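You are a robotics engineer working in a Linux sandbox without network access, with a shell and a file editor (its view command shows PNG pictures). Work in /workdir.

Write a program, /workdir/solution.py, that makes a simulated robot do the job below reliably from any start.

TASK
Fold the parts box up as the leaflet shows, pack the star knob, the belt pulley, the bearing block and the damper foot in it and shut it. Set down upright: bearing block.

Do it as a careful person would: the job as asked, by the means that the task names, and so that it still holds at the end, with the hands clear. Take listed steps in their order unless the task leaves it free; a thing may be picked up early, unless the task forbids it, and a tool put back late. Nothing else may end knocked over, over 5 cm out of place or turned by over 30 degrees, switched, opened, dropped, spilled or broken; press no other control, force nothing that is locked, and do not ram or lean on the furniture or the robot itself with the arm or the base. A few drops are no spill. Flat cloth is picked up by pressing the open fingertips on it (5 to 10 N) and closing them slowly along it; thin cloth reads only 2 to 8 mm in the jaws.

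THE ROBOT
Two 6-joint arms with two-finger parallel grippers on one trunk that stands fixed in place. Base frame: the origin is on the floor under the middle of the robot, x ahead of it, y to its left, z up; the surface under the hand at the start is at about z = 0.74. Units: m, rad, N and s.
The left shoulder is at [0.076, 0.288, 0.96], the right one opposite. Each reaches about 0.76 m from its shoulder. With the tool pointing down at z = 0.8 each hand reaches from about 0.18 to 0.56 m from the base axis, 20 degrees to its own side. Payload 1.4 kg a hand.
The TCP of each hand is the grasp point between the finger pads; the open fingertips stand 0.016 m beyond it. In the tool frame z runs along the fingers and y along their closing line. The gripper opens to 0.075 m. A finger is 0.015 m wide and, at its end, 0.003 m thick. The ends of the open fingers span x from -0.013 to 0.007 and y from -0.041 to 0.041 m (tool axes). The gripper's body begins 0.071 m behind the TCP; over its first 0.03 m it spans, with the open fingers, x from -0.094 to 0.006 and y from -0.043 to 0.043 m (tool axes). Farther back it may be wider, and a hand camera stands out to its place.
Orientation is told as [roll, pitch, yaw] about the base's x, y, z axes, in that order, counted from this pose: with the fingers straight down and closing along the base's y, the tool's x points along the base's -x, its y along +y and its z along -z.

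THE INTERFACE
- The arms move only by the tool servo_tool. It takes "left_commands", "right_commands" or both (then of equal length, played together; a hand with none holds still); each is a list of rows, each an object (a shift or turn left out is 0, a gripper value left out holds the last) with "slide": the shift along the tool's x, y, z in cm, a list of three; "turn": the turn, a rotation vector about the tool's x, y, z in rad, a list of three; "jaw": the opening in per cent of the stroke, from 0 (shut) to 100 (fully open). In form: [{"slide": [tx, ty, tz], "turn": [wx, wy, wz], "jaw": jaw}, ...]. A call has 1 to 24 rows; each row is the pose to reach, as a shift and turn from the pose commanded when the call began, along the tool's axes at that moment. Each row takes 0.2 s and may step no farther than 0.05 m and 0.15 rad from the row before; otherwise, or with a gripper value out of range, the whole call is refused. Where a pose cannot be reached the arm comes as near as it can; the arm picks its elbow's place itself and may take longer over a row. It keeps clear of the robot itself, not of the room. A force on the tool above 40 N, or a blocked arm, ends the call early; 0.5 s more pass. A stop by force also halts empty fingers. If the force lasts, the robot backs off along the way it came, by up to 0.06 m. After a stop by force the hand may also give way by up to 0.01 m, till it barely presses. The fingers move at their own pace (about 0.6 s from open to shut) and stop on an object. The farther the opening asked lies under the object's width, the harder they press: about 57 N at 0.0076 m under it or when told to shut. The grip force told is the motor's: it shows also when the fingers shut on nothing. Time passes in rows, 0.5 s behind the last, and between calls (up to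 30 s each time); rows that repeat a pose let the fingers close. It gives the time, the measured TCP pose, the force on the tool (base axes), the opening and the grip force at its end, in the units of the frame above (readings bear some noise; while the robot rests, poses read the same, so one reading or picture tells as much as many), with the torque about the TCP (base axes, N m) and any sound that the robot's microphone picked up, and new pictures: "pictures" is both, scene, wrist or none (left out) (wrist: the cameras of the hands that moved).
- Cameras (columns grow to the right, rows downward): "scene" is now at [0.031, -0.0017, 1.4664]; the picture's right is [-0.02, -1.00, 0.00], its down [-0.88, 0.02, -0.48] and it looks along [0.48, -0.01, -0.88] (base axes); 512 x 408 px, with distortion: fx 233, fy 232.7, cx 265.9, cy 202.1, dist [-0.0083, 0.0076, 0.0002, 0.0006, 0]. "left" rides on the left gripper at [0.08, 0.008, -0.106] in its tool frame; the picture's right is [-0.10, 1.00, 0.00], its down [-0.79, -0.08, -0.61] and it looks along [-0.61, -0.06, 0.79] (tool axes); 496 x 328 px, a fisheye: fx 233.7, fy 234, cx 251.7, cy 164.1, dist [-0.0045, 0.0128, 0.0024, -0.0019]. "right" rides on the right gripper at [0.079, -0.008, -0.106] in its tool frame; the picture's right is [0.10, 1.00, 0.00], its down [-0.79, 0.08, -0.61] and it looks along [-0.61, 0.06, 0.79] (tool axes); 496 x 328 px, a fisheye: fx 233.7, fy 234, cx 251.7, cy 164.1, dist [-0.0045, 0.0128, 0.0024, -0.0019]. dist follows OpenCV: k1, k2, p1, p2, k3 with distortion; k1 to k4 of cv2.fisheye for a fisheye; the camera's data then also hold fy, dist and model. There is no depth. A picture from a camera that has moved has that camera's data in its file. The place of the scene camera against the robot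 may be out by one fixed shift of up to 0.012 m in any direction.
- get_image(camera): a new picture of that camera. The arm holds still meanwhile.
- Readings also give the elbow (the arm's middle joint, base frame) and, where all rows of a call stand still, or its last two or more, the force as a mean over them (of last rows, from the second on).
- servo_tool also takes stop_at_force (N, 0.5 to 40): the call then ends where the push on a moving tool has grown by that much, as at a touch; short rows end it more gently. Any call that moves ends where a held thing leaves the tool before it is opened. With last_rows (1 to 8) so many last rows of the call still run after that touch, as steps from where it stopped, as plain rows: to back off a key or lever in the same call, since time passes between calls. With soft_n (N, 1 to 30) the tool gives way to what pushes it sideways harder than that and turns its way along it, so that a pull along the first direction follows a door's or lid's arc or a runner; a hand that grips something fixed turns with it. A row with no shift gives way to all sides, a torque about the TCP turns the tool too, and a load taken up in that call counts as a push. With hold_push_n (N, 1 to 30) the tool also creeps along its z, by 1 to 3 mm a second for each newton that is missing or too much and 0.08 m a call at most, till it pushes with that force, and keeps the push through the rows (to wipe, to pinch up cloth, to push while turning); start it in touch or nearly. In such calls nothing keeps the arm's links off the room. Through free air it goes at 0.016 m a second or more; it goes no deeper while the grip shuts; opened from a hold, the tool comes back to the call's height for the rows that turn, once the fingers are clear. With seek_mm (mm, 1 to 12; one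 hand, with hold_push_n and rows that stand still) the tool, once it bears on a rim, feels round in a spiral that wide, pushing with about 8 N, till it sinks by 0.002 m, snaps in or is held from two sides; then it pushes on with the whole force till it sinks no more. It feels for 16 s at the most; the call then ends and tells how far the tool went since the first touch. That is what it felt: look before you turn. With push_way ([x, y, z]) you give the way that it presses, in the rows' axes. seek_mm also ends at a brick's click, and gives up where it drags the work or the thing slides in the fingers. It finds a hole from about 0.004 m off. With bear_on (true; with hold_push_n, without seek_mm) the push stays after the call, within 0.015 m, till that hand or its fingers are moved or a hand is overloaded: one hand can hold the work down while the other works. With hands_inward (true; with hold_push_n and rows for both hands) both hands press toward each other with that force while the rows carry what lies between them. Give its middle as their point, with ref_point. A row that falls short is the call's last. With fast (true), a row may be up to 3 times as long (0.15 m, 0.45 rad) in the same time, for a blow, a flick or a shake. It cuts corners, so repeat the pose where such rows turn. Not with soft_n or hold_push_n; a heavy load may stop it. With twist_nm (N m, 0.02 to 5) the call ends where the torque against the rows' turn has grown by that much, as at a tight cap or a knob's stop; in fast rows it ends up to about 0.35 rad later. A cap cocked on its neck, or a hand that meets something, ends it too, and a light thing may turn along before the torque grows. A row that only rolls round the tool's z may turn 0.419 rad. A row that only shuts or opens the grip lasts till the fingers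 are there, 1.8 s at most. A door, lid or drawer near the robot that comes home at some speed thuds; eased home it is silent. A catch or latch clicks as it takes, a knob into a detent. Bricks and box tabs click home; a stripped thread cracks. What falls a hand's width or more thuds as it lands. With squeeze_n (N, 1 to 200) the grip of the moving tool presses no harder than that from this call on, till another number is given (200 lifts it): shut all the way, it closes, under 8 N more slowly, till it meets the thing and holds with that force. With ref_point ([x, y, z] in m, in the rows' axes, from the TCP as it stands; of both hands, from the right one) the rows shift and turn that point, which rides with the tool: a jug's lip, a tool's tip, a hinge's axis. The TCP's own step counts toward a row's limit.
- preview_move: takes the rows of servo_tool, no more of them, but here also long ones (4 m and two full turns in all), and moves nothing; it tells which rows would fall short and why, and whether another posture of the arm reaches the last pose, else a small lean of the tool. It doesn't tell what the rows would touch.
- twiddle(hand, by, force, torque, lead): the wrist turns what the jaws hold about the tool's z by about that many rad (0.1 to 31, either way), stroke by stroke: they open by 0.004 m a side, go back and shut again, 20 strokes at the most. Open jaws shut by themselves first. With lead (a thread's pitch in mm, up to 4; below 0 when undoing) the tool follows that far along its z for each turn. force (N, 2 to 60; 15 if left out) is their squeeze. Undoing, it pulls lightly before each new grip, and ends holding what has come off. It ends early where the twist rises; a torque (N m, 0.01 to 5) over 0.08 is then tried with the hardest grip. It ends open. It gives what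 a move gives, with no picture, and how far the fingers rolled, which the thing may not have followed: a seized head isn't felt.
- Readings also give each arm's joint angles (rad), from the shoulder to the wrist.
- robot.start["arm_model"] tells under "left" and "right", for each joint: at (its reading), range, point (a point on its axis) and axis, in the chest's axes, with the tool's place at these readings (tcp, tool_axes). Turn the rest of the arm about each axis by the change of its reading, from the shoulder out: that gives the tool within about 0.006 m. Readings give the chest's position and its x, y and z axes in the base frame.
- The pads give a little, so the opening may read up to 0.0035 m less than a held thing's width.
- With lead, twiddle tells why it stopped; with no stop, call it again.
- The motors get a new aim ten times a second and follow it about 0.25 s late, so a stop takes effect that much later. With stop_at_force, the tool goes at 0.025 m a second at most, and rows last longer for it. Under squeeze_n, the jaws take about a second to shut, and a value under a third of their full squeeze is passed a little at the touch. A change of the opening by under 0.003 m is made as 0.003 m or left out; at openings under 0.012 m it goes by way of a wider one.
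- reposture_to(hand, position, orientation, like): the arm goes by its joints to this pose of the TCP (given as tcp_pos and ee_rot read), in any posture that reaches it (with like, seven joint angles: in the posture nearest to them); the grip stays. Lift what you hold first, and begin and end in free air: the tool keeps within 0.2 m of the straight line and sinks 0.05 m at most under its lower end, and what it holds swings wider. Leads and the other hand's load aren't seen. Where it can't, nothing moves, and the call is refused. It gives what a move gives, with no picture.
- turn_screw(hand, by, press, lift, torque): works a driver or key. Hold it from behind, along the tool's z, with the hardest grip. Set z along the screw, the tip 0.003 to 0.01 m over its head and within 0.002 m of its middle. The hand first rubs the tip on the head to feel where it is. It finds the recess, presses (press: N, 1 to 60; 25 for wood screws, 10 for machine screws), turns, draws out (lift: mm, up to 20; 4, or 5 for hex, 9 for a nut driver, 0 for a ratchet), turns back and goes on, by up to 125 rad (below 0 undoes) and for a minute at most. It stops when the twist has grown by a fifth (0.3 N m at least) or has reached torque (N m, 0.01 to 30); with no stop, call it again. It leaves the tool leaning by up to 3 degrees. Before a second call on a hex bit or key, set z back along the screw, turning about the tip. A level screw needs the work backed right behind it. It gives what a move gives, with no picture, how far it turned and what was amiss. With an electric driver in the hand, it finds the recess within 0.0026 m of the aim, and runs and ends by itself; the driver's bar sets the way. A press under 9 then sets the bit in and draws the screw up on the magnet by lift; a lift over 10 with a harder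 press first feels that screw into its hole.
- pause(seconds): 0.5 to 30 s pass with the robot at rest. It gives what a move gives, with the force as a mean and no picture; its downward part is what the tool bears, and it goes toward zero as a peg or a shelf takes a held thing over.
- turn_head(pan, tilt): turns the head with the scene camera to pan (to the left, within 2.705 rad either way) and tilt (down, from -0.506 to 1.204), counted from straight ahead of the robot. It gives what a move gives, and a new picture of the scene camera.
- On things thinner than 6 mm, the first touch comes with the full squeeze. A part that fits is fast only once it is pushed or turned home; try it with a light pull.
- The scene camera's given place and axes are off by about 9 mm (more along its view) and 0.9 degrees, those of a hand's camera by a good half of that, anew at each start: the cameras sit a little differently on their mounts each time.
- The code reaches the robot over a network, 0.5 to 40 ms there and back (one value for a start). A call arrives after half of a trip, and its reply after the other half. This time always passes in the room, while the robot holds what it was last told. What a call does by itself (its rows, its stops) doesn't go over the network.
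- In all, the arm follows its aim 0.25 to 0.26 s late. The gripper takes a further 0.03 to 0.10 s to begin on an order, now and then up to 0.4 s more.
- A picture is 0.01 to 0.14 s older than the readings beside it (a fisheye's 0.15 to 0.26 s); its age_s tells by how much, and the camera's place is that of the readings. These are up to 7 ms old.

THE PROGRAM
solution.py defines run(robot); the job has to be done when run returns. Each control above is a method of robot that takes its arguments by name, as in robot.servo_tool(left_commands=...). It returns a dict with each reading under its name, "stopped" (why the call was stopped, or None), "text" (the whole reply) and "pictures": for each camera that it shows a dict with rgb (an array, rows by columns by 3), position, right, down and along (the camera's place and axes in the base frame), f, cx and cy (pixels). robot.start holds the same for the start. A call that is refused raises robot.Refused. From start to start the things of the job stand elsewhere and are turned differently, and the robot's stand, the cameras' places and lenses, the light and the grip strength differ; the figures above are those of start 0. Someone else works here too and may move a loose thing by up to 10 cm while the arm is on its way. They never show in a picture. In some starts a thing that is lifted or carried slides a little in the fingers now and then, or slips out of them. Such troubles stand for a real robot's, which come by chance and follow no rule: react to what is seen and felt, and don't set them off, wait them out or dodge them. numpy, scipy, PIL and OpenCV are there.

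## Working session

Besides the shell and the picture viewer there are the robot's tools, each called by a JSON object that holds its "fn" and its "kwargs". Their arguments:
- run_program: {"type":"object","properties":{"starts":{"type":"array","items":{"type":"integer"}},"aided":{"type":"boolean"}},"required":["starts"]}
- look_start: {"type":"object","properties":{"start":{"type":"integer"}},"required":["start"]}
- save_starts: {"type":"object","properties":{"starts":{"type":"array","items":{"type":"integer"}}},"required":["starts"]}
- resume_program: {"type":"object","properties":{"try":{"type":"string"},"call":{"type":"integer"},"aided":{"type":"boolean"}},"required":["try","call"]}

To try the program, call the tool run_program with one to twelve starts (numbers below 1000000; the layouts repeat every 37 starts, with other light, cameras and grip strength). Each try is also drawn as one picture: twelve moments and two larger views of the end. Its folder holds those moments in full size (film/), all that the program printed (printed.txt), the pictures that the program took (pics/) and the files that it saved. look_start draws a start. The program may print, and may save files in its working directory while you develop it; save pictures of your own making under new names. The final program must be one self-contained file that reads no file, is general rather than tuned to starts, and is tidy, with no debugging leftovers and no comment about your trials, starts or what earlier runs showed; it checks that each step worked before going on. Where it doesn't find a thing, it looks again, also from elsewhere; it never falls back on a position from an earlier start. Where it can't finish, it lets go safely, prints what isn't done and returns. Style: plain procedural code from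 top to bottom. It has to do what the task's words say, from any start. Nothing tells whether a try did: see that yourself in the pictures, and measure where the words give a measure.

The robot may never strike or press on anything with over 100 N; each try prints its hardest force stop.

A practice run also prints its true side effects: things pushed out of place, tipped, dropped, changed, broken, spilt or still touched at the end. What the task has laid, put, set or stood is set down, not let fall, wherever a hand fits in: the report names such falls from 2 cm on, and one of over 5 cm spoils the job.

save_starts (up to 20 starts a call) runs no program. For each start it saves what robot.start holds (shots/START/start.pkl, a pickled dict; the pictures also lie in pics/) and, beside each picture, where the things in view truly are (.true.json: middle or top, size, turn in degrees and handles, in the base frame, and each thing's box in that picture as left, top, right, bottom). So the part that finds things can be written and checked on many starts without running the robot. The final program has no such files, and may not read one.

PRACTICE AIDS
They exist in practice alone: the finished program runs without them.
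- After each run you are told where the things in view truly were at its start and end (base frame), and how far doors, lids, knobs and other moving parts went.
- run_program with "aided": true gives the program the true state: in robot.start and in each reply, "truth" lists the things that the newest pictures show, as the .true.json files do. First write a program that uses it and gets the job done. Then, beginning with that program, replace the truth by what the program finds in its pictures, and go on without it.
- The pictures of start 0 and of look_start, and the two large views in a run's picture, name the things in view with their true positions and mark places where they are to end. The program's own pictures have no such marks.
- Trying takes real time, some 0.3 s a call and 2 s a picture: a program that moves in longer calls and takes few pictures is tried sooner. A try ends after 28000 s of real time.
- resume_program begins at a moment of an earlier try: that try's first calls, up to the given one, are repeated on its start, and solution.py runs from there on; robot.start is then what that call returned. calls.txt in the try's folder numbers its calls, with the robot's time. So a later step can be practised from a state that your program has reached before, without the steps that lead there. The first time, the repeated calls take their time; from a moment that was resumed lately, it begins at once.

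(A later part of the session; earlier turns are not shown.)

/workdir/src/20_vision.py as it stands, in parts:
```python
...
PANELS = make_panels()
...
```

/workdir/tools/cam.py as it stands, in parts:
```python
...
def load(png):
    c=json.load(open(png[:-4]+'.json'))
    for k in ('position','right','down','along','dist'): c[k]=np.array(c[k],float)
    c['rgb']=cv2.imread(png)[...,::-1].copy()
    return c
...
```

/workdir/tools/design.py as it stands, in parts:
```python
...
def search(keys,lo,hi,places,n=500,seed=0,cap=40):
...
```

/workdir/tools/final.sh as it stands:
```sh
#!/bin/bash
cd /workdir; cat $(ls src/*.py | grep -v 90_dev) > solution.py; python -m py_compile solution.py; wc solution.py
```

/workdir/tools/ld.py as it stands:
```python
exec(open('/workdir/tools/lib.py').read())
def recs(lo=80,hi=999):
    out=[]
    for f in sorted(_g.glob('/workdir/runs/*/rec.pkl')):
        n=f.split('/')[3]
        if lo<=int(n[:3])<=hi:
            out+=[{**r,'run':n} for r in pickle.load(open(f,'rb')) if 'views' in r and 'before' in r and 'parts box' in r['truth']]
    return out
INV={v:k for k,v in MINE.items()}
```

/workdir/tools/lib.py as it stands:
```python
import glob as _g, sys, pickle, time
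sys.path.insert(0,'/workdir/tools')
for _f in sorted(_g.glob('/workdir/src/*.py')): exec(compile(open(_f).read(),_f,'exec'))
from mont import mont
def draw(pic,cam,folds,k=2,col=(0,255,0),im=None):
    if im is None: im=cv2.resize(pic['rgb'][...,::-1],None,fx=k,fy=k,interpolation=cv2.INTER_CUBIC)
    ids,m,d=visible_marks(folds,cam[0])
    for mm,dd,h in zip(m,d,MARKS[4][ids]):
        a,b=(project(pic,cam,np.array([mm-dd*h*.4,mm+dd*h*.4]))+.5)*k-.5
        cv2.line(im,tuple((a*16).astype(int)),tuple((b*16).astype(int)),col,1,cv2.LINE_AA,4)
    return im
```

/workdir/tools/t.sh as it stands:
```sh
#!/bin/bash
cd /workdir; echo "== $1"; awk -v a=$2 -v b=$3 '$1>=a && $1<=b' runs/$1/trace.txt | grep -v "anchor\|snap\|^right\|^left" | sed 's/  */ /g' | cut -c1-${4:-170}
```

```bash
cd /workdir; tools/t.sh 152_start191 192 238 150; tools/t.sh 152_start191 338 381 150
```

```text
== 152_start191
192 travel<raise_lid:2 R[381,-36,174] e0,2,0 F1,-1,-1 g75 box d-1,-2,0 
193 travel<take_wall:8 L[-86,-27,59] e0,-1,-0 F1,1,1 g26 box d-1,-2,0 
194 settle<take_wall:9 L[-86,-27,59] e0,0,-1 F0,2,1 g26 box d-1,-2,0 
195 take_wall:10 L[-86,-27,9] e-1,-1,-1 F0,0,2 g26 box d-1,-2,0 
196 jaws<take_wall:11 L[-86,-27,9] e-1,-1,-2 F-1,0,-0 g2 
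197 slide_box:3 L[-86,-27,9] e0,1,-1 F1,0,-0 g2 
198 raise_lid:12 L[-86,-32,23] e-1,0,-1 F0,3,-2 g2 box d-2,-6,0 t18 
199 travel<raise_lid:13 R[126,186,74] e-1,0,-2 F2,-1,2 g60 box d-2,-6,0 t18 
200 raise_lid:14 R[81,186,74] e0,1,0 F2,-5,0 g60 box d-2,-6,0 t18 
201 raise_lid:17 L[-86,-27,9] e2,0,-0 F-1,-2,2 g2 R[88,76,125] e2,0,-5 F0,-1,-2 g21 LS92 RBE88 LBE89 LID9 RW3 box d3,-4,-1 t3 
202 raise_lid:20 R[90,85,122] e2,5,-2 F1,-2,-0 g14 box d3,-4,-1 t3 
203 jaws<raise_lid:21 R[90,85,122] e0,2,-1 F1,-3,-0 g2 LID13 RW-1 box d2,0,-1 t3 
204 raise_lid:27 L[-86,-27,9] e1,3,0 F0,2,-1 g2 R[90,85,122] e1,2,-1 F0,-4,0 g2 box d2,1,-1 t3 
205 raise_lid:27 L[-86,-27,9] e2,3,1 F1,2,-2 g2 R[90,85,122] e1,1,-1 F-1,-4,0 g2 LID12 box d1,2,-1 t3 
206 raise_lid:27 L[-86,-27,9] e2,2,0 F1,3,-1 g2 R[90,85,122] e1,1,-1 F-1,-6,1 g2 t3 
207 jaws<leave_wall:1 L[-86,-27,9] e2,2,-0 F1,1,-2 g26 t3 
208 leave_wall:2 L[-86,-27,64] e0,2,-0 F1,1,-1 g26 t3 
209 raise_lid:29 L[-156,-42,84] e-1,-1,-0 F1,1,-1 g35 BW77 t3 
210 travel<take_edge:2 L[-130,85,142] e-1,1,-2 F1,-2,-0 g35 t3 
211 settle<take_edge:3 L[-130,85,142] e0,1,-0 F1,0,0 g35 t3 
212 take_edge:4 L[-91,85,120] e1,0,2 F-2,3,-0 g35 t3 
213 jaws<take_edge:5 L[-91,85,120] e2,0,3 F-1,1,0 g2 box d2,2,-0 t3 
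214 swing_wing:2 L[-78,76,120] e5,2,1 F-6,-1,2 g2 BW80 LW111 RW2 box d11,9,2 t3 
215 swing_wing:3 box d11,9,2 t3 
216 swing_wing:4 L[-86,77,120] e3,0,4 F1,-1,3 g2 LID10 LW60 box d7,7,2 t3 
217 swing_wing:2 R[79,77,122] e1,1,-2 F1,-2,-0 g2 RW113 box d4,6,2 t2 
218 swing_wing:3 box d4,6,2 t2 
219 swing_wing:4 R[86,78,122] e2,0,-4 F-1,2,0 g2 RW62 box d3,5,2 t2 
220 jaws<fold_lid:6 L[-86,77,120] e1,-1,2 F1,1,0 g22 box d0,5,2 t3 
221 fold_lid:7 L[-104,42,142] e2,-2,1 F2,0,0 g22 box d0,5,2 t3 
222 travel<take_edge:2 L[-60,85,228] e1,0,0 F1,-3,-1 g34 box d-1,5,2 t3 
223 settle<take_edge:3 L[-60,85,228] e0,0,1 F1,0,1 g34 box d-1,5,2 t3 
224 take_edge:4 L[-35,85,191] e0,0,-0 F-1,1,2 g34 box d-1,5,2 t3 
225 jaws<take_edge:5 L[-35,85,191] e-1,0,-2 F0,-3,0 g2 FL-2 box d-3,8,0 t4 
226 jaws<fold_lid:9 R[86,78,122] e1,0,-1 F0,0,-1 g22 BW77 FL2 box d-2,-1,0 t4 
227 fold_lid:10 R[105,40,138] e0,2,-2 F-2,2,-1 g22 box d-2,-1,0 t4 
228 travel<fold_lid:12 R[32,-24,17] e-2,0,-1 F1,0,2 g0 box d-3,-2,0 t4 
229 fold_lid:13 R[32,-24,5] e-1,-3,-2 F4,-3,21 g0 LID7 box d-3,-2,0 t3 
230 fold_lid:15 L[-35,168,141] e4,-1,0 F-2,-7,4 g2 RBE84 LID58 FL92 box d-1,8,-3 
231 fold_lid:16 LID51 FL95 box d-1,8,-3 
232 fold_lid:18 L[-35,178,149] e0,0,-0 F1,-3,-0 g2 LID32 FL53 box d-3,10,-1 
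233 jaws<fold_lid:19 L[-35,178,149] e-1,1,0 F-1,-2,-1 g30 LID27 box d-3,10,-1 
234 fold_lid:20 L[-63,159,186] e-2,0,0 F1,2,-0 g30 R[32,-24,72] e-1,1,-0 F1,1,-2 g0 box d-3,10,-1 
235 travel<views_from:4 L[-58,113,186] e-1,1,0 F1,0,0 g74 R[75,75,161] e1,2,-1 F2,-5,-1 g74 LBE87 BW32 box d-3,10,-1 
237 travel<views_from:4 L[-75,-21,168] e0,1,2 F0,3,0 g74 R[85,-41,158] e-1,2,-1 F-1,3,0 g74 box d-3,10,-1 
== 152_start191
338 travel<straighten:4 R[354,-141,174] e-1,-1,-1 F1,3,0 g75 box d-1,-3,-0 
339 travel<take_wall:8 L[-86,1,59] e1,0,-3 F-1,0,1 g27 box d-1,-3,-0 
340 settle<take_wall:9 L[-86,1,59] e0,0,-1 F0,-1,-1 g27 box d-1,-3,-0 
341 take_wall:10 L[-86,1,9] e0,-1,1 F-1,1,1 g27 box d-1,-3,-0 
342 jaws<take_wall:11 L[-86,1,9] e-1,0,1 F0,1,1 g2 box d-1,-2,0 
343 slide_box:3 L[-86,1,9] e0,-1,2 F-2,-1,0 g2 box d-1,-4,0 t1 
344 jaws<leave_wall:1 L[-86,1,9] e1,-1,1 F0,-1,0 g26 box d-1,-4,0 
345 leave_wall:2 L[-86,1,64] e1,-1,1 F0,1,-1 g26 box d-1,-4,0 
346 travel<views_from:4 L[-65,99,179] e0,-2,1 F1,-5,-1 g75 R[75,93,171] e1,0,-1 F0,1,1 g75 box d-1,-4,0 
348 travel<views_from:4 L[-75,-21,168] e2,0,2 F-1,2,0 g75 R[75,-21,168] e0,-1,-1 F-2,3,0 g75 box d-1,-4,0 
350 travel<stand_lid:15 L[-59,-68,71] e0,-2,-0 F0,-1,2 g26 R[116,172,46] e1,-2,-0 F0,-2,2 g0 box d0,-4,0 
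351 settle<stand_lid:16 L[-59,-68,71] e0,-1,-1 F1,1,-1 g26 box d0,-4,0 
352 stand_lid:17 L[-37,-68,32] e1,-1,1 F-1,-1,2 g26 box d0,-4,0 
353 jaws<stand_lid:18 L[-37,-68,32] e0,0,-0 F-1,0,0 g9 box d0,-3,0 
354 stand_lid:21 L[-37,-68,32] e0,-1,-0 F-1,0,3 g9 R[66,172,46] e0,-2,-0 F2,-5,2 g0 box d-1,-2,0 
355 settle<stand_lid:22 R[66,172,46] e-1,1,0 F1,-4,1 g0 box d-1,-2,0 
356 stand_lid:25 R[75,35,138] e0,1,-2 F-2,6,-0 g60 RBE88 LID46 box d-1,-2,1 
357 settle<stand_lid:26 R[75,35,138] e0,0,0 F-1,4,0 g60 box d-1,-2,1 
358 stand_lid:27 R[75,10,145] e3,1,-2 F0,1,1 g60 LID48 FL65 RW64 box d-1,-2,1 
359 jaws<stand_lid:28 L[-37,-68,32] e-1,-1,-1 F0,-1,1 g26 box d-1,-2,1 
360 stand_lid:29 L[-160,-75,80] e-1,0,2 F0,-1,-1 g0 BW64 box d-1,-2,1 
361 wings_in:8 L[-77,26,121] e-6,3,-2 F-2,0,2 g49 R[73,1,138] e6,-3,-5 F0,3,1 g61 LID61 FL59 LW69 RW76 box d29,2,2 
362 settle<wings_in:9 L[-77,26,121] e-5,2,-2 F-1,-2,0 g49 box d30,2,2 
363 wings_in:10 L[-68,13,112] e4,-2,1 F-2,2,0 g36 R[64,-8,135] e-2,2,3 F1,1,2 g58 LID74 FL54 RW71 box d47,-4,12 
364 wings_in:16 L[-69,-9,80] e4,-3,0 F-1,2,0 g36 R[64,-36,96] e-3,4,6 F2,1,4 g58 LID76 RW69 box d48,-2,19 
365 wings_in:17 L[-75,-11,73] e3,-2,0 F0,-2,0 g42 R[70,-40,82] e1,1,-1 F0,-1,-0 g59 RBE85 BW30 LID36 LW64 box d49,-2,20 
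366 wings_in:18 L[-36,40,64] e3,-4,1 F1,1,0 g0 BW26 LID34 LW60 box d49,-1,20 
367 wings_in:20 R[110,-90,112] e-1,0,2 F-2,3,-0 g23 FL52 box d49,-1,20 
368 flap_in:6 L[-36,40,65] e4,-2,2 F0,1,-2 g0 R[-15,-80,96] e0,1,0 F0,-1,-0 g0 box d49,-1,20 
369 settle<flap_in:7 R[-15,-80,96] e-2,0,1 F3,-2,1 g0 box d49,-1,20 
370 flap_in:8 L[-36,40,64] e2,-10,-3 F0,2,1 g0 R[-15,-57,64] e-3,14,10 F0,-1,1 g0 BW19 LID42 box d49,-1,20 
371 flap_in:10 L[-36,36,54] e-6,-12,-12 F0,-1,4 g0 R[-15,-63,54] e-1,14,10 F0,1,2 g0 BW1 LID59 LW58 box d51,-2,22 
372 flap_in:12 R[-5,-90,67] e-1,1,4 F-2,1,-1 g0 box d51,-2,22 
373 travel<flap_in:13 R[68,-86,151] e0,1,2 F-2,2,0 g75 box d51,-2,22 
374 press_lid:4 L[-36,-22,59] e0,-5,-1 F0,1,2 g0 BW10 LID36 box d51,-2,22 
375 press_lid:7 L[-36,-22,47] e-1,-5,-3 F0,-2,1 g0 box d51,-2,22 
376 press_lid:8 box d51,-2,22 
377 press_lid:9 L[-36,-13,109] e1,-1,2 F0,0,-1 g0 box d51,-2,22 
378 travel<views_from:4 L[-114,-33,97] e2,-1,2 F0,-2,0 g75 R[114,-33,97] e0,0,1 F0,0,2 g75 RW65 box d51,-2,22 
380 travel<views_from:4 L[-68,-86,151] e3,-2,3 F0,3,-0 g75 R[68,-86,151] e0,0,2 F2,-3,-0 g75 box d51,-2,22 
```

```bash
cd /workdir && cat > tools/q7.py <<'E'
import glob,re,sys
rows=[]
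for f in sorted(glob.glob('/workdir/runs/*/trace.txt')):
    n=f.split('/')[3]
    if int(n[:3])<int(sys.argv[1]): continue
    st={}; box=''; out={}
    for l in open(f):
        for k,v in re.findall(r' (BW|LID|FL)(-?\d+)',l): st[k]=int(v)
        m=re.search(r'box (d\S+)',l); t=re.search(r' t(\d+)\s*$',l)
        key=l.split()[1] if len(l.split())>1 else ''
        if key in('fold_lid:13','fold_lid:15','fold_lid:16','fold_lid:20','raise_lid:29') or key.startswith('jaws<take_edge'):
            e=re.search(r'L\[\S+ (e\S+) (F\S+)',l)
            out[key]=(dict(st),m[1] if m else 'd0',t[1] if t else '0',e.groups() if e else '')
    if 'fold_lid:15' in out and 'fold_lid:13' in out and 'fold_lid:20' in out:
        a,b,c=out['fold_lid:13'],out['fold_lid:15'],out['fold_lid:20']; g=out['jaws<take_edge:5']
        rows.append((b[0].get('LID',0),f"{n[:3]}/{n[9:]}({int(n[9:])%37}) grip {g[1]} t{g[2]} BW{g[0].get('BW')} LID{g[0].get('LID')} | hold {a[1]} t{a[2]} LID{a[0].get('LID')} | swing {b[1]} t{b[2]} {b[3][0]} {b[3][1]} BW{b[0].get('BW')} LID{b[0].get('LID')} FL{b[0].get('FL')} | end LID{c[0].get('LID')} FL{c[0].get('FL')}"))
rows.sort(reverse=True); print(len(rows))
for r in rows[:9]+rows[9::9]: print(r[1])
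E
python tools/q7.py 122
```

```text
73
152/191(6) grip d-3,8,0 t4 BW80 LID10 | hold d-3,-2,0 t3 LID7 | swing d-1,8,-3 t0 e4,-1,0 F-2,-7,4 BW77 LID58 FL92 | end LID27 FL53
130/134(23) grip d0,6,0 t4 BW74 LID15 | hold d-2,-11,0 t3 LID10 | swing d1,2,-4 t0 e7,-4,1 F-2,-5,5 BW73 LID50 FL95 | end LID23 FL56
124/112(1) grip d0,8,-0 t4 BW78 LID12 | hold d-1,-9,0 t2 LID9 | swing d2,1,-3 t0 e7,-3,-0 F-2,-5,4 BW76 LID49 FL95 | end LID24 FL56
137/164(16) grip d2,7,1 t3 BW78 LID12 | hold d1,-4,0 t3 LID10 | swing d3,3,-2 t0 e2,-1,3 F-2,-6,6 BW75 LID43 FL98 | end LID20 FL56
129/127(16) grip d-1,8,-0 t3 BW80 LID9 | hold d-2,-10,0 t2 LID7 | swing d-2,-6,-2 t0 e1,0,-0 F-1,-4,4 BW76 LID35 FL102 | end LID17 FL59
122/103(29) grip d-2,5,1 t3 BW79 LID10 | hold d-3,-9,1 t2 LID9 | swing d-3,-7,-0 t0 e-2,2,3 F0,-3,3 BW76 LID11 FL109 | end LID2 FL63
149/174(26) grip d-3,3,2 t7 BW73 LID10 | hold d-4,0,2 t6 LID8 | swing d-4,2,1 t0 e-2,3,7 F-1,-3,-1 BW73 LID10 FL108 | end LID4 FL60
131/145(34) grip d0,5,-0 t3 BW78 LID12 | hold d-1,-11,0 t2 LID10 | swing d1,-8,-2 t0 e3,2,1 F-1,-2,1 BW74 LID10 FL111 | end LID2 FL63
124/117(6) grip d-3,5,0 t3 BW79 LID10 | hold d-4,-9,1 t2 LID7 | swing d-4,-7,-1 t0 e1,-1,5 F-3,-3,3 BW77 LID10 FL110 | end LID1 FL62
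124/115(4) grip d-1,6,1 t3 BW76 LID13 | hold d-4,-10,0 t2 LID9 | swing d-2,-7,-1 t0 e-1,2,3 F-2,-1,1 BW76 LID9 FL111 | end LID4 FL62
136/160(12) grip d2,2,0 t2 BW76 LID14 | hold d-2,-9,1 t1 LID10 | swing d0,-6,-1 t0 e0,2,1 F1,-1,-0 BW75 LID7 FL113 | end LID4 FL64
137/167(19) grip d2,5,1 t2 BW78 LID12 | hold d0,-8,1 t1 LID9 | swing d0,-6,0 t0 e-1,4,0 F0,-1,1 BW76 LID6 FL113 | end LID3 FL64
130/132(21) grip d0,7,-0 t3 BW77 LID12 | hold d-1,-10,1 t2 LID10 | swing d1,-7,-1 t0 e3,2,1 F-3,-2,-0 BW74 LID6 FL113 | end LID3 FL63
136/157(9) grip d0,3,1 t2 BW77 LID11 | hold d-3,-7,1 t1 LID8 | swing d-3,-6,1 t0 e-1,-1,3 F-1,-4,0 BW77 LID5 FL113 | end LID2 FL64
149/180(32) grip d1,9,0 t3 BW80 LID11 | hold d0,-6,0 t2 LID8 | swing d1,-3,-1 t0 e0,4,2 F-2,-2,1 BW75 LID4 FL112 | end LID1 FL63
131/144(33) grip d-1,4,-0 t2 BW80 LID9 | hold d-3,-5,1 t1 LID7 | swing d-3,-4,-0 t0 e-2,1,4 F2,-2,2 BW76 LID4 FL112 | end LID1 FL65
124/116(5) grip d-4,8,1 t2 BW81 LID9 | hold d-5,-6,0 t1 LID7 | swing d-5,-5,-0 t0 e1,2,3 F-4,-2,1 BW78 LID4 FL114 | end LID1 FL64
```

```bash
cd /workdir
python - <<'E'
exec(open('/workdir/tools/ld.py').read())
print(PANELS['flap'],PANELS['lid'][1],PANELS['back'][1])
for run in ('152_start191','130_start134','137_start164','124_start112','129_start127','136_start160','149_start174','149_start177','149_start171'):
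    R=pickle.load(open(f'/workdir/runs/{run}/rec.pkl','rb')); print(run,[r['calls'] for r in R if 'state' in r and 'back ear' in str(r['tag'])])
print([v for k,v in R[-1]['truth'].items() if 'flap' in k])
E
grep -h "jaws<take_edge" runs/1[2-4]*/trace.txt | awk 'NR%2==0' | grep -o " t[0-9]* *$" | sort | uniq -c
```

```text
('lid', (0, 247.1), (0, 1), [(77, 247.1), (65.5, 282), (-65.5, 282), (-77, 247.1)]) (0, 114.8) (0, 71.6)
152_start191 [176, 191]
130_start134 [175, 190]
137_start164 [174, 189]
124_start112 [191, 206]
129_start127 [178, 193]
136_start160 [173, 188]
149_start174 [173, 188]
149_start177 [174, 189]
149_start171 [173, 189]
[{'name': 'parts box lid flap', 'centre': [0.312, 0.069, 0.761], 'handles': [[0.312, 0.069, 0.751]], 'moves': 'turns', 'axis': [0.03, -1.0, 0.0], 'pivot': [0.312, 0.069, 0.778], 'now': 87.4, 'shut_open': [90.0, 0.0]}]
     26  t2   
     44  t3   
      1  t4   
      1  t6   
```

```bash
cd /workdir && ls && tools/final.sh && cmp solution.py old/final_150.py && echo SAME && python tools/lint.py && wc -l solution.py && cat exp/s9.py && cat tools/b.sh
```

```text
__pycache__
exp
old
pics
runs
shots
solution.py
src
start0
tools
v
  2267  15654 110470 solution.py
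SAME
unused top ['run']
dupes []
unused in fold_side {'attempt'}
unused in roll_front {'attempt'}
unused in fold_back_ear {'attempt'}
unused in fold_lid {'attempt'}
unused in shut_lid {'attempt'}
S keys once []
long []
words [(256, '"""name: (parent, point on the hinge, way the panel runs from it, outline starting and end'), (2249, 'def run(robot):')]
prints ["print('packing: %s' % trouble)", "print('%s: %s' % (what, trouble))", "print('The box is folded, packed and shut.')", "print('Stopped, as %s. Not done: %s.' % (trouble, ', '.join(name for name, _ in steps)))", "print('The hands could not be drawn back: %s' % trouble)"]
2267 solution.py
def run(robot):
    def job():
        resume(robot,('131_start142',344),('130_start140',340),('130_start138',363),('124_start112',354),('124_start115',350),('130_start134',370),('131_start145',359))
        for h in SIDE: rest_at(h,read_joints(h)); anchor(h)
        S['sights']=['creases','front']; shut_box(); park(*SIDE)
    guarded(job)
#!/bin/bash
cd /workdir; f=""; for x in "$@"; do f="$f exp/$x.py"; done; cat src/*.py $f > solution.py; python -m py_compile solution.py
```

```bash
cd /workdir && cat src/60_fold.py
```

```text
# ---------------------------------------------------------------- folding the walls
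# Card keeps about 0.6 of a bend that is held for some seconds, so each crease is bent well beyond its final angle.

TILTS = (0, 8, 16, 24, 31)


def fold(name):
    return S['folds'].get(name, 0)


def floor_hold(hand, x, y, R=None):
    """Poses for shut fingertips that hold the box down by its floor."""
    if R is None:
        R = easiest(hand, [rx(t) @ ry(-26 * SIDE[hand]) @ rz(90) for t in TILTS], lambda R: [pose((x, y, z), R) for z in (3, 75)])
    return lambda z=3, push=(0, 0, 0): pose((x, y, z), R, corner(R), 0, push)


def edge_finger(s, R):
    """Poses for the inner fingertip at a side's edge: on an arc about a hinge, pushing toward the hinge and along the arc."""
    def arc(a, radius, inward=0, along=0, hinge=86.5, up=0):
        point = (s * (hinge + radius * cos(a) + 1.5 * sin(a)), 0, 1.5 + radius * sin(a) - 1.5 * cos(a) + up)
        return pose(point, R, corner(R, -15 * s), 30, (-s * (inward * cos(a) + along * sin(a)), 0, along * cos(a) - inward * sin(a)))
    return arc


def crease_side(s, attempt):
    """Pin a side wall to the table and lift the blank by its opposite edge, so that the wall stays a little raised.

    A flat edge is taken along by friction, the hand turning with it; a raised one lets the finger under.
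    """
    hand, other, pin = HAND[-s], HAND[s], floor_hold(HAND[s], 101 * s, 0)
    flat = fold(hand + ' side') < 8
    radius, push = (216, 9 + 2 * attempt) if flat else (205, 0.5)

    def finger(tilt, a):
        return edge_finger(-s, rz(8 * s) @ rx(tilt) @ ry(-s * (15 - 0.85 * a if flat else 35)) @ rz(90))

    tilt = easiest(hand, (6, 14, 22), lambda t: [finger(t, a)(a, 216, hinge=-86.5) for a in (0, 38)])
    arc = finger(tilt, 0)
    travel(70, **{other: pin(15), hand: arc(0, 52, up=12)})
    settle(hand)
    go(other, pin(), pin(push=(0, 0, -20)), step=10)
    go(hand, *([arc(0, 49), arc(0, 49, 0, -2), arc(0, 42, 4, -2), arc(0, 42, push, -2)] if flat else [arc(0, 51, up=3), arc(0, 38, up=3)]), step=5)
    move(**{other: [pin(push=(-0.4 * s * push, 0, -22))], hand: [arc(0, radius, push, -7 * flat, -86.5, 3 - 3 * flat)]})
    go(hand, *[finger(tilt, a)(a, radius, push, 1, -86.5) for a in (1, 10, 20, 29, 38)], step=20)
    call('pause', seconds=4)
    go(hand, *[finger(tilt, a)(a, radius, push * a / 30, 0, -86.5) for a in (30, 20, 12)], finger(tilt, 10)(10, 232, hinge=-86.5, up=25), step=15)
    go(other, pin(), pin(15), pin(60), step=10)
    S['folds'][other + ' side'] = 18


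def fold_side(s, attempt):
    """Get a finger under a side wall's edge and bend the wall far in."""
    hand, other, name = HAND[s], HAND[-s], HAND[s] + ' side'
    straighten(flat_place())
    hold = floor_hold(other, 45 if s < 0 else -36, 0)
    tilt = easiest(hand, TILTS, lambda t: [pose((x * s, 0, z), rx(t) @ ry(by * s) @ rz(90), (0, -15 * s, 16))
                                           for x, z, by in ((120, 70, 35), (55, 20, 44))])
    arc = edge_finger(s, rx(tilt) @ ry(35 * s) @ rz(90))

    def over(a, push):
        return against(name, {name: a}, (s * 120.5, 0), rx(tilt) @ ry((35 + max(a - 85, 0) / 7) * s) @ rz(90), 30, -s, push)

    travel(85, **{other: hold(10), hand: arc(0, 52, up=12)})
    go(other, hold(), hold(push=(0, 0, -22)), step=10)
    go(hand, arc(0, 50, up=3), arc(0, 38, 2, up=3), arc(15, 38, 3, 2), arc(30, 36, 2, 3), step=6)
    go(hand, *[arc(a, 34, 0, 4.5) for a in range(45, 80, 10)], *[over(a, 5.5) for a in range(85, 136, 10)],
       over(147, 10), over(156, 11.5), STAY, step=8)
    if norm(where(hand)[0] - aim(hand)[0]) < 9:
        go(hand, over(156, 11.5 - np.clip(1.6 * (norm(force(hand)) - 19), 0, 6)))
    call('pause', seconds=6)
    go(hand, *[over(a, 0) for a in range(145, 80, -15)], arc(0, 34, up=70), step=12)
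    go(other, hold(), hold(70))
    S['folds'].update({name: 86, hand + ' front ear': -15, hand + ' back ear': -15})


def sweep_ear(hand, name, at_angle):
    """Bend an ear far in with the shut fingertips; at_angle(angle, push, off) gives their pose."""
    first, top = fold(name) - 14, 152
    travel(100, **{hand: at_angle(first, 0, 10)})
    go(hand, *[at_angle(a, 1, 0) for a in np.linspace(first, top, int((top - first) / 8) + 2)], step=10)
    call('pause', seconds=6)
    go(hand, *[at_angle(a, 0, 0) for a in np.linspace(top, 72, 9)], shifted(at_angle(72, 0, 2), (0, 0, 65)), step=15)
    S['folds'][name] = 84


def fold_front_ear(s, attempt):
    """The ear is started with the fingertips alone, low down; else the side leans in and the ear catches on the front wall."""
    hand, other, name = HAND[s], HAND[-s], HAND[s] + ' front ear'
    straighten(flat_place())
    hold = floor_hold(other, -28 * s, 25)

    def touch(a, R, push=0, off=0):
        late = np.clip((a - 50) / 40, 0, 1)
        return against(name, {**S['folds'], name: a}, (s * (96 + 20 * late), -116.2 + 10 * late), sided(s, R), 0, 0, push, off)

    def starting(*tilts):
        return lambda a, *args: touch(a, rx(np.interp(a, (0, 44), tilts)) @ ry(32) @ rz(np.interp(a, (0, 44), (76, 48))), *args)

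    def sweeping(back, yaw):
        return lambda a, *args: touch(a, rx(14 - back + max(a, 0) / 7.5) @ ry(31 - max(a, 0) / 11.5) @ rz(128 + yaw + max(a, 0) / 2.9), *args)

    start = easiest(hand, [starting(*c) for c in ((-4, 6), (-8, 3), (-12, 0))], lambda at: [at(a) for a in (-25, 0, 20, 44)])
    sweep = easiest(hand, [sweeping(*c) for c in ((0, 0), (6, 0), (6, 15), (12, 10), (-4, -10))[attempt:]],
                    lambda at: [at(a) for a in (10, 50, 90, 150)])
    ready = (start if fold(name) < 25 else sweep)(fold(name) - 14, 0, 10)
    travel(85, **{other: hold(10), hand: shifted(ready, (0, 0, 75))})
    go(other, hold(), hold(push=(0, 0, -15)), step=10)
    if fold(name) < 25:
        go(hand, ready)
        go(hand, *[start(a, 1) for a in np.linspace(fold(name) - 8, 44, 9)], *[STAY] * 6, start(25), start(8, 0, 8), step=10)
        S['folds'][name] = 24
    sweep_ear(hand, name, sweep)
    go(other, hold(), hold(70))


def take_wall(hand, y, tilt):
    """Grip the side wall on the hand's own side from above. Gives a function for the grip's pose."""
    s = -SIDE[hand]
    R = easiest(hand, [rx(tilt + more) @ rz(90) for more in (0, 6)], lambda R: [pose((86 * s, y, z), R) for z in (10, 60)])

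    def grip(opening=0):
        return pose((86 * s, y, 25), R, (0, 0, 0), opening)

    travel(90, **{hand: shifted(grip(26), (0, 0, 50))})
    settle(hand)
    go(hand, grip(26), step=15)
    jaws(**{hand: 0})
    if not 0.5 < gap(hand) < 8:
        raise Trouble('the side wall is not between the fingers')
    return grip


def leave_wall(hand, grip):
    jaws(**{hand: 26})
    go(hand, shifted(grip(26), (0, 0, 55)))


def slide_box(hand, grip, goal):
    """Bring the box, held by a wall, to another place."""
    S['places'].append(goal)
    go(hand, shifted(grip(), (0, 0, 1)), grip(), step=15)


def straighten(goal):
    """If the box has slid off its work place, take it by the left wall and bring it back."""
    off = S['places'][-1] - goal
    if fold('left side') > 70 and (norm(off[:2]) > 16 or abs(wrap(off[2])) > 7):
        travel(right=aside('right'))
        grip = take_wall('left', 0, 5)
        slide_box('left', grip, goal)
        leave_wall('left', grip)
        look()


def nudge_right_side():
    """Push the right side wall fully upright, so that its ear lies below the rim."""
    def at_angle(R, a, off=0):
        return against('right side', {'right side': a}, (121, -30), R, 0, 0, 0, off)

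    R = easiest('right', [rx(t) @ ry(32) @ rz(90) for t in TILTS], lambda R: [shifted(at_angle(R, 75, 8), (0, 0, z)) for z in (0, 50)])
    travel(85, right=at_angle(R, 75, 8))
    go('right', at_angle(R, 88), at_angle(R, 97), STAY, at_angle(R, 75, 8), shifted(at_angle(R, 75, 8), (15, 0, 50)), step=6)


def crease_front(attempt):
    """Tip the box forward, so that the table bends the front wall up and a finger can get under it."""
    travel(right=aside('right'))
    grip = take_wall('left', -38, -15)
    slide_box('left', grip, work_place('front'))
    if fold('front') < 15:
        top = 50 + 4 * attempt
        go('left', *[pitched(grip(), a, 3) for a in np.linspace(0, top, 5)], step=10)
        call('pause', seconds=3)
        go('left', *[pitched(grip(), a, 1) for a in np.linspace(top, 0, 6)], step=15)
        S['folds']['front'] = 22
    nudge_right_side()
    leave_wall('left', grip)


def roll_front(attempt):
    """Raise the front wall, roll the inner wall over the ears and squeeze the two together."""
    straighten(work_place('front'))
    hold = floor_hold('left', -38, 32, lean(-158, 25, 43))
    x, out = easiest('right', ((35, 28), (39, 31)), lambda c: [pose((c[0], -68, z), ry(c[1]) @ rz(180)) for z in (5, 50)])
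    leaning, upright = ry(out) @ lean(-90, 8, 180), ry(out) @ rz(180)

    def under(front, rim, inner, along, push=2):
        opening = np.clip(front * 0.6, 14, 46) if rim < 10 else 46 - rim / 18
        return against('inner', {'front': front, 'rim': rim, 'inner': inner}, (x, -121.5 - along), leaning, opening, -1, push)

    def astride(opening, z, push=0):
        return pose((x, -74, z), upright, corner(upright, opening / 2), opening, (0, 0, -push))

    travel(100, left=hold(10), right=pose((x, -174, 17), leaning, (0, -7, 16), 14))
    go('left', hold(), hold(push=(0, 0, -20)), step=10)
    go('right', pose((x, -71 - 90 * cos(fold('front')), 12), leaning, (0, -7, 16), 14), step=8)
    go('right', *[under(*key) for key in ((45, 6, 5, 27), (70, 8, 7, 30), (88, 8, 7, 33), (90, 15, 12, 33, 4), (90, 35, 13, 33, 4),
                                          (90, 55, 14, 31, 4), (90, 75, 15, 28, 5))], step=6)
    S['folds'].update(front=90, rim=80, inner=100)
    go('right', astride(37, 40, 7), astride(35, 31, 7), astride(33, 22, 6), astride(31, 12, 5), astride(30, 3.5, 4), STAY, step=5, squeeze_n=200)
    go('right', astride(20, 3.5, 2), astride(10, 3.5, 2), step=3)
    jaws(200, right=6)
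    press = rim_press('left', -62, 33)
    go('left', hold(), shifted(hold(54), (-26, 0, 0)), shifted(press(62), (-25, 45, 0)), press(56))
    settle('left')
    go('left', press(49), press(47, 10), press(46, 22), step=10)
    for opening in (10.5, 13, 6) * 3:
        if S['heard'].count('click') < 2:
            jaws(200, right=opening)
    wide = 24 if 'click' in S['heard'] else 50
    move(right=[(*astride(10, 5)[:2], wide, NO_LOAD)] + [STAY] * 3, left=[press(46, 28)])
    move(right=[backed(astride(10, 5), 90, wide)], left=[press(46, 36)])
    call('pause', seconds=4)
    go('left', press(47), shifted(press(80), (-30, 0, 20)))


def rim_press(hand, x, out):
    """Poses for shut fingertips that bear on the front wall's rim."""
    R = easiest(hand, [rx(t) @ ry(-SIDE[hand] * (out + t / 2)) @ rz(90) for t in (0, 5, 10, 15, 20)],
                lambda R: [pose((x, -68, z), R) for z in (45, 80)])
    return lambda z, push=0: pose((x, -65.5, z), R, jaw=0, push=(0, 0, -push))


def press_rim(hand, press):
    """Press the rim until the inner wall's tabs click into the floor."""
    settle(hand)
    go(hand, press(49), press(47, 10), press(46, 20), press(46, 28), STAY, STAY, step=10)
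    call('pause', seconds=2)
    go(hand, press(47), press(80), step=10)
    S['folds'].update(front=90, rim=90, inner=90)


def seat_front(attempt):
    press = rim_press('left', (-30, 10, -50)[attempt % 3], 10)
    travel(80, right=aside('right'), left=press(56))
    press_rim('left', press)


def fold_back_ear(s, attempt):
    hand, other, name = HAND[s], HAND[-s], HAND[s] + ' back ear'
    turns = [rx(t) @ turn(np.radians([25, 28, 0] if s > 0 else [3, -15, 0])) @ rz(78) for t in TILTS]
    travel(**{hand: aside(hand)})
    grip = take_wall(other, -30, 10) if s > 0 else take_wall(other, -15, 30)
    slide_box(other, grip, work_place('lid'))
    R = easiest(hand, turns, lambda R: [pose((x * s, y, z), R) for x, y in ((108, 105), (70, 110)) for z in (20, 80)])
    sweep_ear(hand, name, lambda a, push, off: against(name, {**S['folds'], name: a}, (108 * s, 106.2), R, 0, 0, push, off))
    travel(**{hand: aside(hand)})
    leave_wall(other, grip)


# ---------------------------------------------------------------- folding the lid

def wing_grip(s, folds, opening=0):
    heading = 70 if s > 0 else np.interp(S['places'][-1][1], (100, 225), (66, 47))
    return pinch(HAND[s] + ' wing', folds, (105 * s, 200), -90 - s * heading, s, opening)


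def flap_grip(folds, opening=0):
    return pinch('flap', folds, (-44, 276), -56, -1, opening)


UPRIGHT = {'back': 72, 'lid': 18}


def raise_lid():
    """The left hand tips the box a little; the right one forks the right wing, raises back wall and lid, and grips the wing."""
    travel(right=aside('right'))
    grip = take_wall('left', -30, 10)
    slide_box('left', grip, work_place('lid'))
    start, end = turn(np.radians([32, 46, 0])) @ rz(60), here()[1].T @ wing_grip(1, UPRIGHT)[1] @ DOWN

    def fork(tip, angle, off=0):
        late = (angle / 90) ** 2
        R, folds = rx(-tip) @ blend(start, end, late), {'back': 0.8 * angle, 'lid': 0.2 * angle}
        return pitched(against('right wing', folds, (96 - 8 * late, 182 + 15 * late), R, 60 - 40 * late, -1, min(angle / 10, 1.5), off), tip)

    go('left', pitched(grip(), 18), step=15)
    travel(120, right=shifted(fork(18, 0, 6), (45, 0, 0)))
    go('right', fork(18, 0, 6), step=15)
    steps = ((18, 0), (18, 8), (9, 20), (0, 34), (0, 45), (0, 60), (0, 70), (0, 80), (0, 90))
    S['folds'].update(UPRIGHT)
    move(left=[pitched(grip(), tip) for tip, _ in steps], right=[fork(*key) for key in steps], step=15)
    if (where('left')[0] - aim('left')[0])[2] > 6:
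        raise Trouble('the side wall has slid in the fingers')
    go('right', wing_grip(1, S['folds'], 14))
    jaws(right=0)
    if not 1 < gap('right') < 8:
        raise Trouble('the right wing is not between the fingers')
    steps = np.linspace(S['places'][-1], work_place('wings'), 4)[1:]
    for place in steps:
        S['places'].append(place)
        move(left=[grip()], right=[wing_grip(1, S['folds'])], step=15)
    leave_wall('left', grip)
    go('left', shifted(grip(), (-70, -15, 75), 34))


def swing_wing(s):
    hand, name, top = HAND[s], HAND[s] + ' wing', 112
    go(hand, *[wing_grip(s, {**UPRIGHT, name: a}) for a in np.linspace(0, top, 10)], STAY, step=15)
    call('pause', seconds=5)
    go(hand, *[wing_grip(s, {**UPRIGHT, name: a}) for a in np.linspace(top, 62, 5)], step=15)
    S['folds'][name] = 62


def swing_flap(t):
    """The left hand's pose at the share t of the flap's swing; it keeps the lid taut, as the flap's crease would buckle it."""
    B, slope = here()[1], 86 - 35 * t
    p, R, _, _ = flap_grip({'back': 72 - 23 * t, 'lid': 18 - 16 * t, 'flap': 114 * t})
    return p, R, 0, np.r_[B @ vec(0, cos(slope), sin(slope)) * 1.5 * t, B[:, 0] * 600 * t]


def take_edge(hand, grip, what):
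    """Come at a panel from its free edge and grip it."""
    travel(backed(grip, 45)[0][2] - TABLE, **{hand: backed(grip, 45, 34)})
    settle(hand)
    go(hand, backed(grip, 0, 34), step=15)
    jaws(50, **{hand: 0})
    if not 0.5 < gap(hand) < 8:
        raise Trouble(what + ' is not between the fingers')


def fold_lid(attempt):
    """Raise the lid and crease its wings and its flap."""
    raise_lid()
    take_edge('left', wing_grip(-1, S['folds']), 'the left wing')
    swing_wing(-1)
    swing_wing(1)
    jaws(left=22)
    go('left', backed(wing_grip(-1, S['folds'], 22), 45))
    take_edge('left', flap_grip(UPRIGHT), 'the flap')
    jaws(right=22)
    go('right', backed(wing_grip(1, S['folds'], 22), 45))
    hold = floor_hold('right', 32, -30, rx(22) @ ry(24) @ rz(90))
    travel(120, right=hold(15))
    go('right', hold(), hold(push=(0, 0, -14)), step=10)
    S['folds'].update(back=49, lid=2)
    go('left', *[swing_flap(t) for t in np.linspace(0, 1, 10)], STAY, step=15)
    call('pause', seconds=5)
    S['folds'].update(back=46, lid=5, flap=66)
    go('left', flap_grip({**S['folds'], 'flap': 92}), flap_grip(S['folds']), step=15)
    jaws(left=30)
    move(left=[backed(flap_grip(S['folds'], 30), 50)], right=[hold(), hold(70)])


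def work_place(stage):
    """Where the box is to stand: as far right as the things there allow, and far enough from the table's edge."""
    least, over_edge, beside = {'flat': (402, 100, 157), 'front': (432, 112, 119), 'lid': (365, 74, 129),
                                'wings': (360, 47, 117), 'shut': (385, 80, 101)}[stage]
    y = max(S['taken'] + beside, 70)
    least += np.interp(y, (130, 230), (18, 0)) * (stage in ('flat', 'front'))
    return vec(max(least, S['edge'] + over_edge), y, -90 + (min(8 + y / 16, 17) if stage == 'wings' else 0))
```

```bash
cd /workdir && cat src/90_dev.py && cat tools/q7.py && cat tools/t.sh
```

```text
# ---- dev only
import pickle
np.set_printoptions(precision=1, suppress=True, linewidth=170)
SHORT={'parts box '+k:v for k,v in {'right side':'RS','left side':'LS','right front ear':'RFE','left front ear':'LFE','right back ear':'RBE','left back ear':'LBE','front wall':'FW','wall top':'WT','inner wall':'IW','back wall':'BW','lid':'LID','lid flap':'FL','left lid wing':'LW','right lid wing':'RW'}.items()}
MINE={'RS':'right side','LS':'left side','RFE':'right front ear','LFE':'left front ear','RBE':'right back ear','LBE':'left back ear','FW':'front','WT':'rim','IW':'inner','BW':'back','LID':'lid','FL':'flap','LW':'left wing','RW':'right wing'}
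def T():
    return {t['name']:t for t in S['reply'].get('truth',[])}
def tb(Tr):
    b=Tr['parts box']; a=np.radians(b['yaw'])
    ys=[(np.arctan2(t['axis'][1],t['axis'][0])-a+np.pi/4)%(np.pi/2)-np.pi/4 for n,t in Tr.items() if SHORT.get(n) in('RS','LS','FW','BW','WT','IW')]
    return vec(b['centre'][0]*1000,b['centre'][1]*1000,np.degrees(a+(np.mean(ys) if ys else 0)))
def tf(Tr):
    return {MINE[v]:Tr[k]['now'] for k,v in SHORT.items() if k in Tr}
def ts(only=None):
    t=T(); b=t.get('parts box')
    s=f"[{b['centre'][0]*1000:.0f} {b['centre'][1]*1000:.0f} {b['yaw']:.0f}"+(f" z{b['centre'][2]*1000:.0f} t{b['tilt']}" if b['tilt'] else '')+'] ' if b else ''
    return s+' '.join(f"{v}{t[k]['now']:.0f}" for k,v in SHORT.items() if k in t and abs(t[k]['now'])>0.4 and (only is None or v in only))
def hs(h):
    p,R=where(h); a,A=aim(h); B=rz(S['places'][-1][2])
    return f"{h[0]} e{B.T@(p-a)} F{np.round(B.T@force(h)).astype(int)} g{gap(h):.0f}"
def log(tag,*hands,only=None):
    print(tag,*[hs(h) for h in hands],ts(only),S['reply'].get('heard') or '')
import glob,re,sys
rows=[]
for f in sorted(glob.glob('/workdir/runs/*/trace.txt')):
    n=f.split('/')[3]
    if int(n[:3])<int(sys.argv[1]): continue
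    st={}; box=''; out={}
    for l in open(f):
        for k,v in re.findall(r' (BW|LID|FL)(-?\d+)',l): st[k]=int(v)
        m=re.search(r'box (d\S+)',l); t=re.search(r' t(\d+)\s*$',l)
        key=l.split()[1] if len(l.split())>1 else ''
        if key in('fold_lid:13','fold_lid:15','fold_lid:16','fold_lid:20','raise_lid:29') or key.startswith('jaws<take_edge'):
            e=re.search(r'L\[\S+ (e\S+) (F\S+)',l)
            out[key]=(dict(st),m[1] if m else 'd0',t[1] if t else '0',e.groups() if e else '')
    if 'fold_lid:15' in out and 'fold_lid:13' in out and 'fold_lid:20' in out:
        a,b,c=out['fold_lid:13'],out['fold_lid:15'],out['fold_lid:20']; g=out['jaws<take_edge:5']
        rows.append((b[0].get('LID',0),f"{n[:3]}/{n[9:]}({int(n[9:])%37}) grip {g[1]} t{g[2]} BW{g[0].get('BW')} LID{g[0].get('LID')} | hold {a[1]} t{a[2]} LID{a[0].get('LID')} | swing {b[1]} t{b[2]} {b[3][0]} {b[3][1]} BW{b[0].get('BW')} LID{b[0].get('LID')} FL{b[0].get('FL')} | end LID{c[0].get('LID')} FL{c[0].get('FL')}"))
rows.sort(reverse=True); print(len(rows))
for r in rows[:9]+rows[9::9]: print(r[1])
#!/bin/bash
cd /workdir; echo "== $1"; awk -v a=$2 -v b=$3 '$1>=a && $1<=b' runs/$1/trace.txt | grep -v "anchor\|snap\|^right\|^left" | sed 's/  */ /g' | cut -c1-${4:-170}
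```

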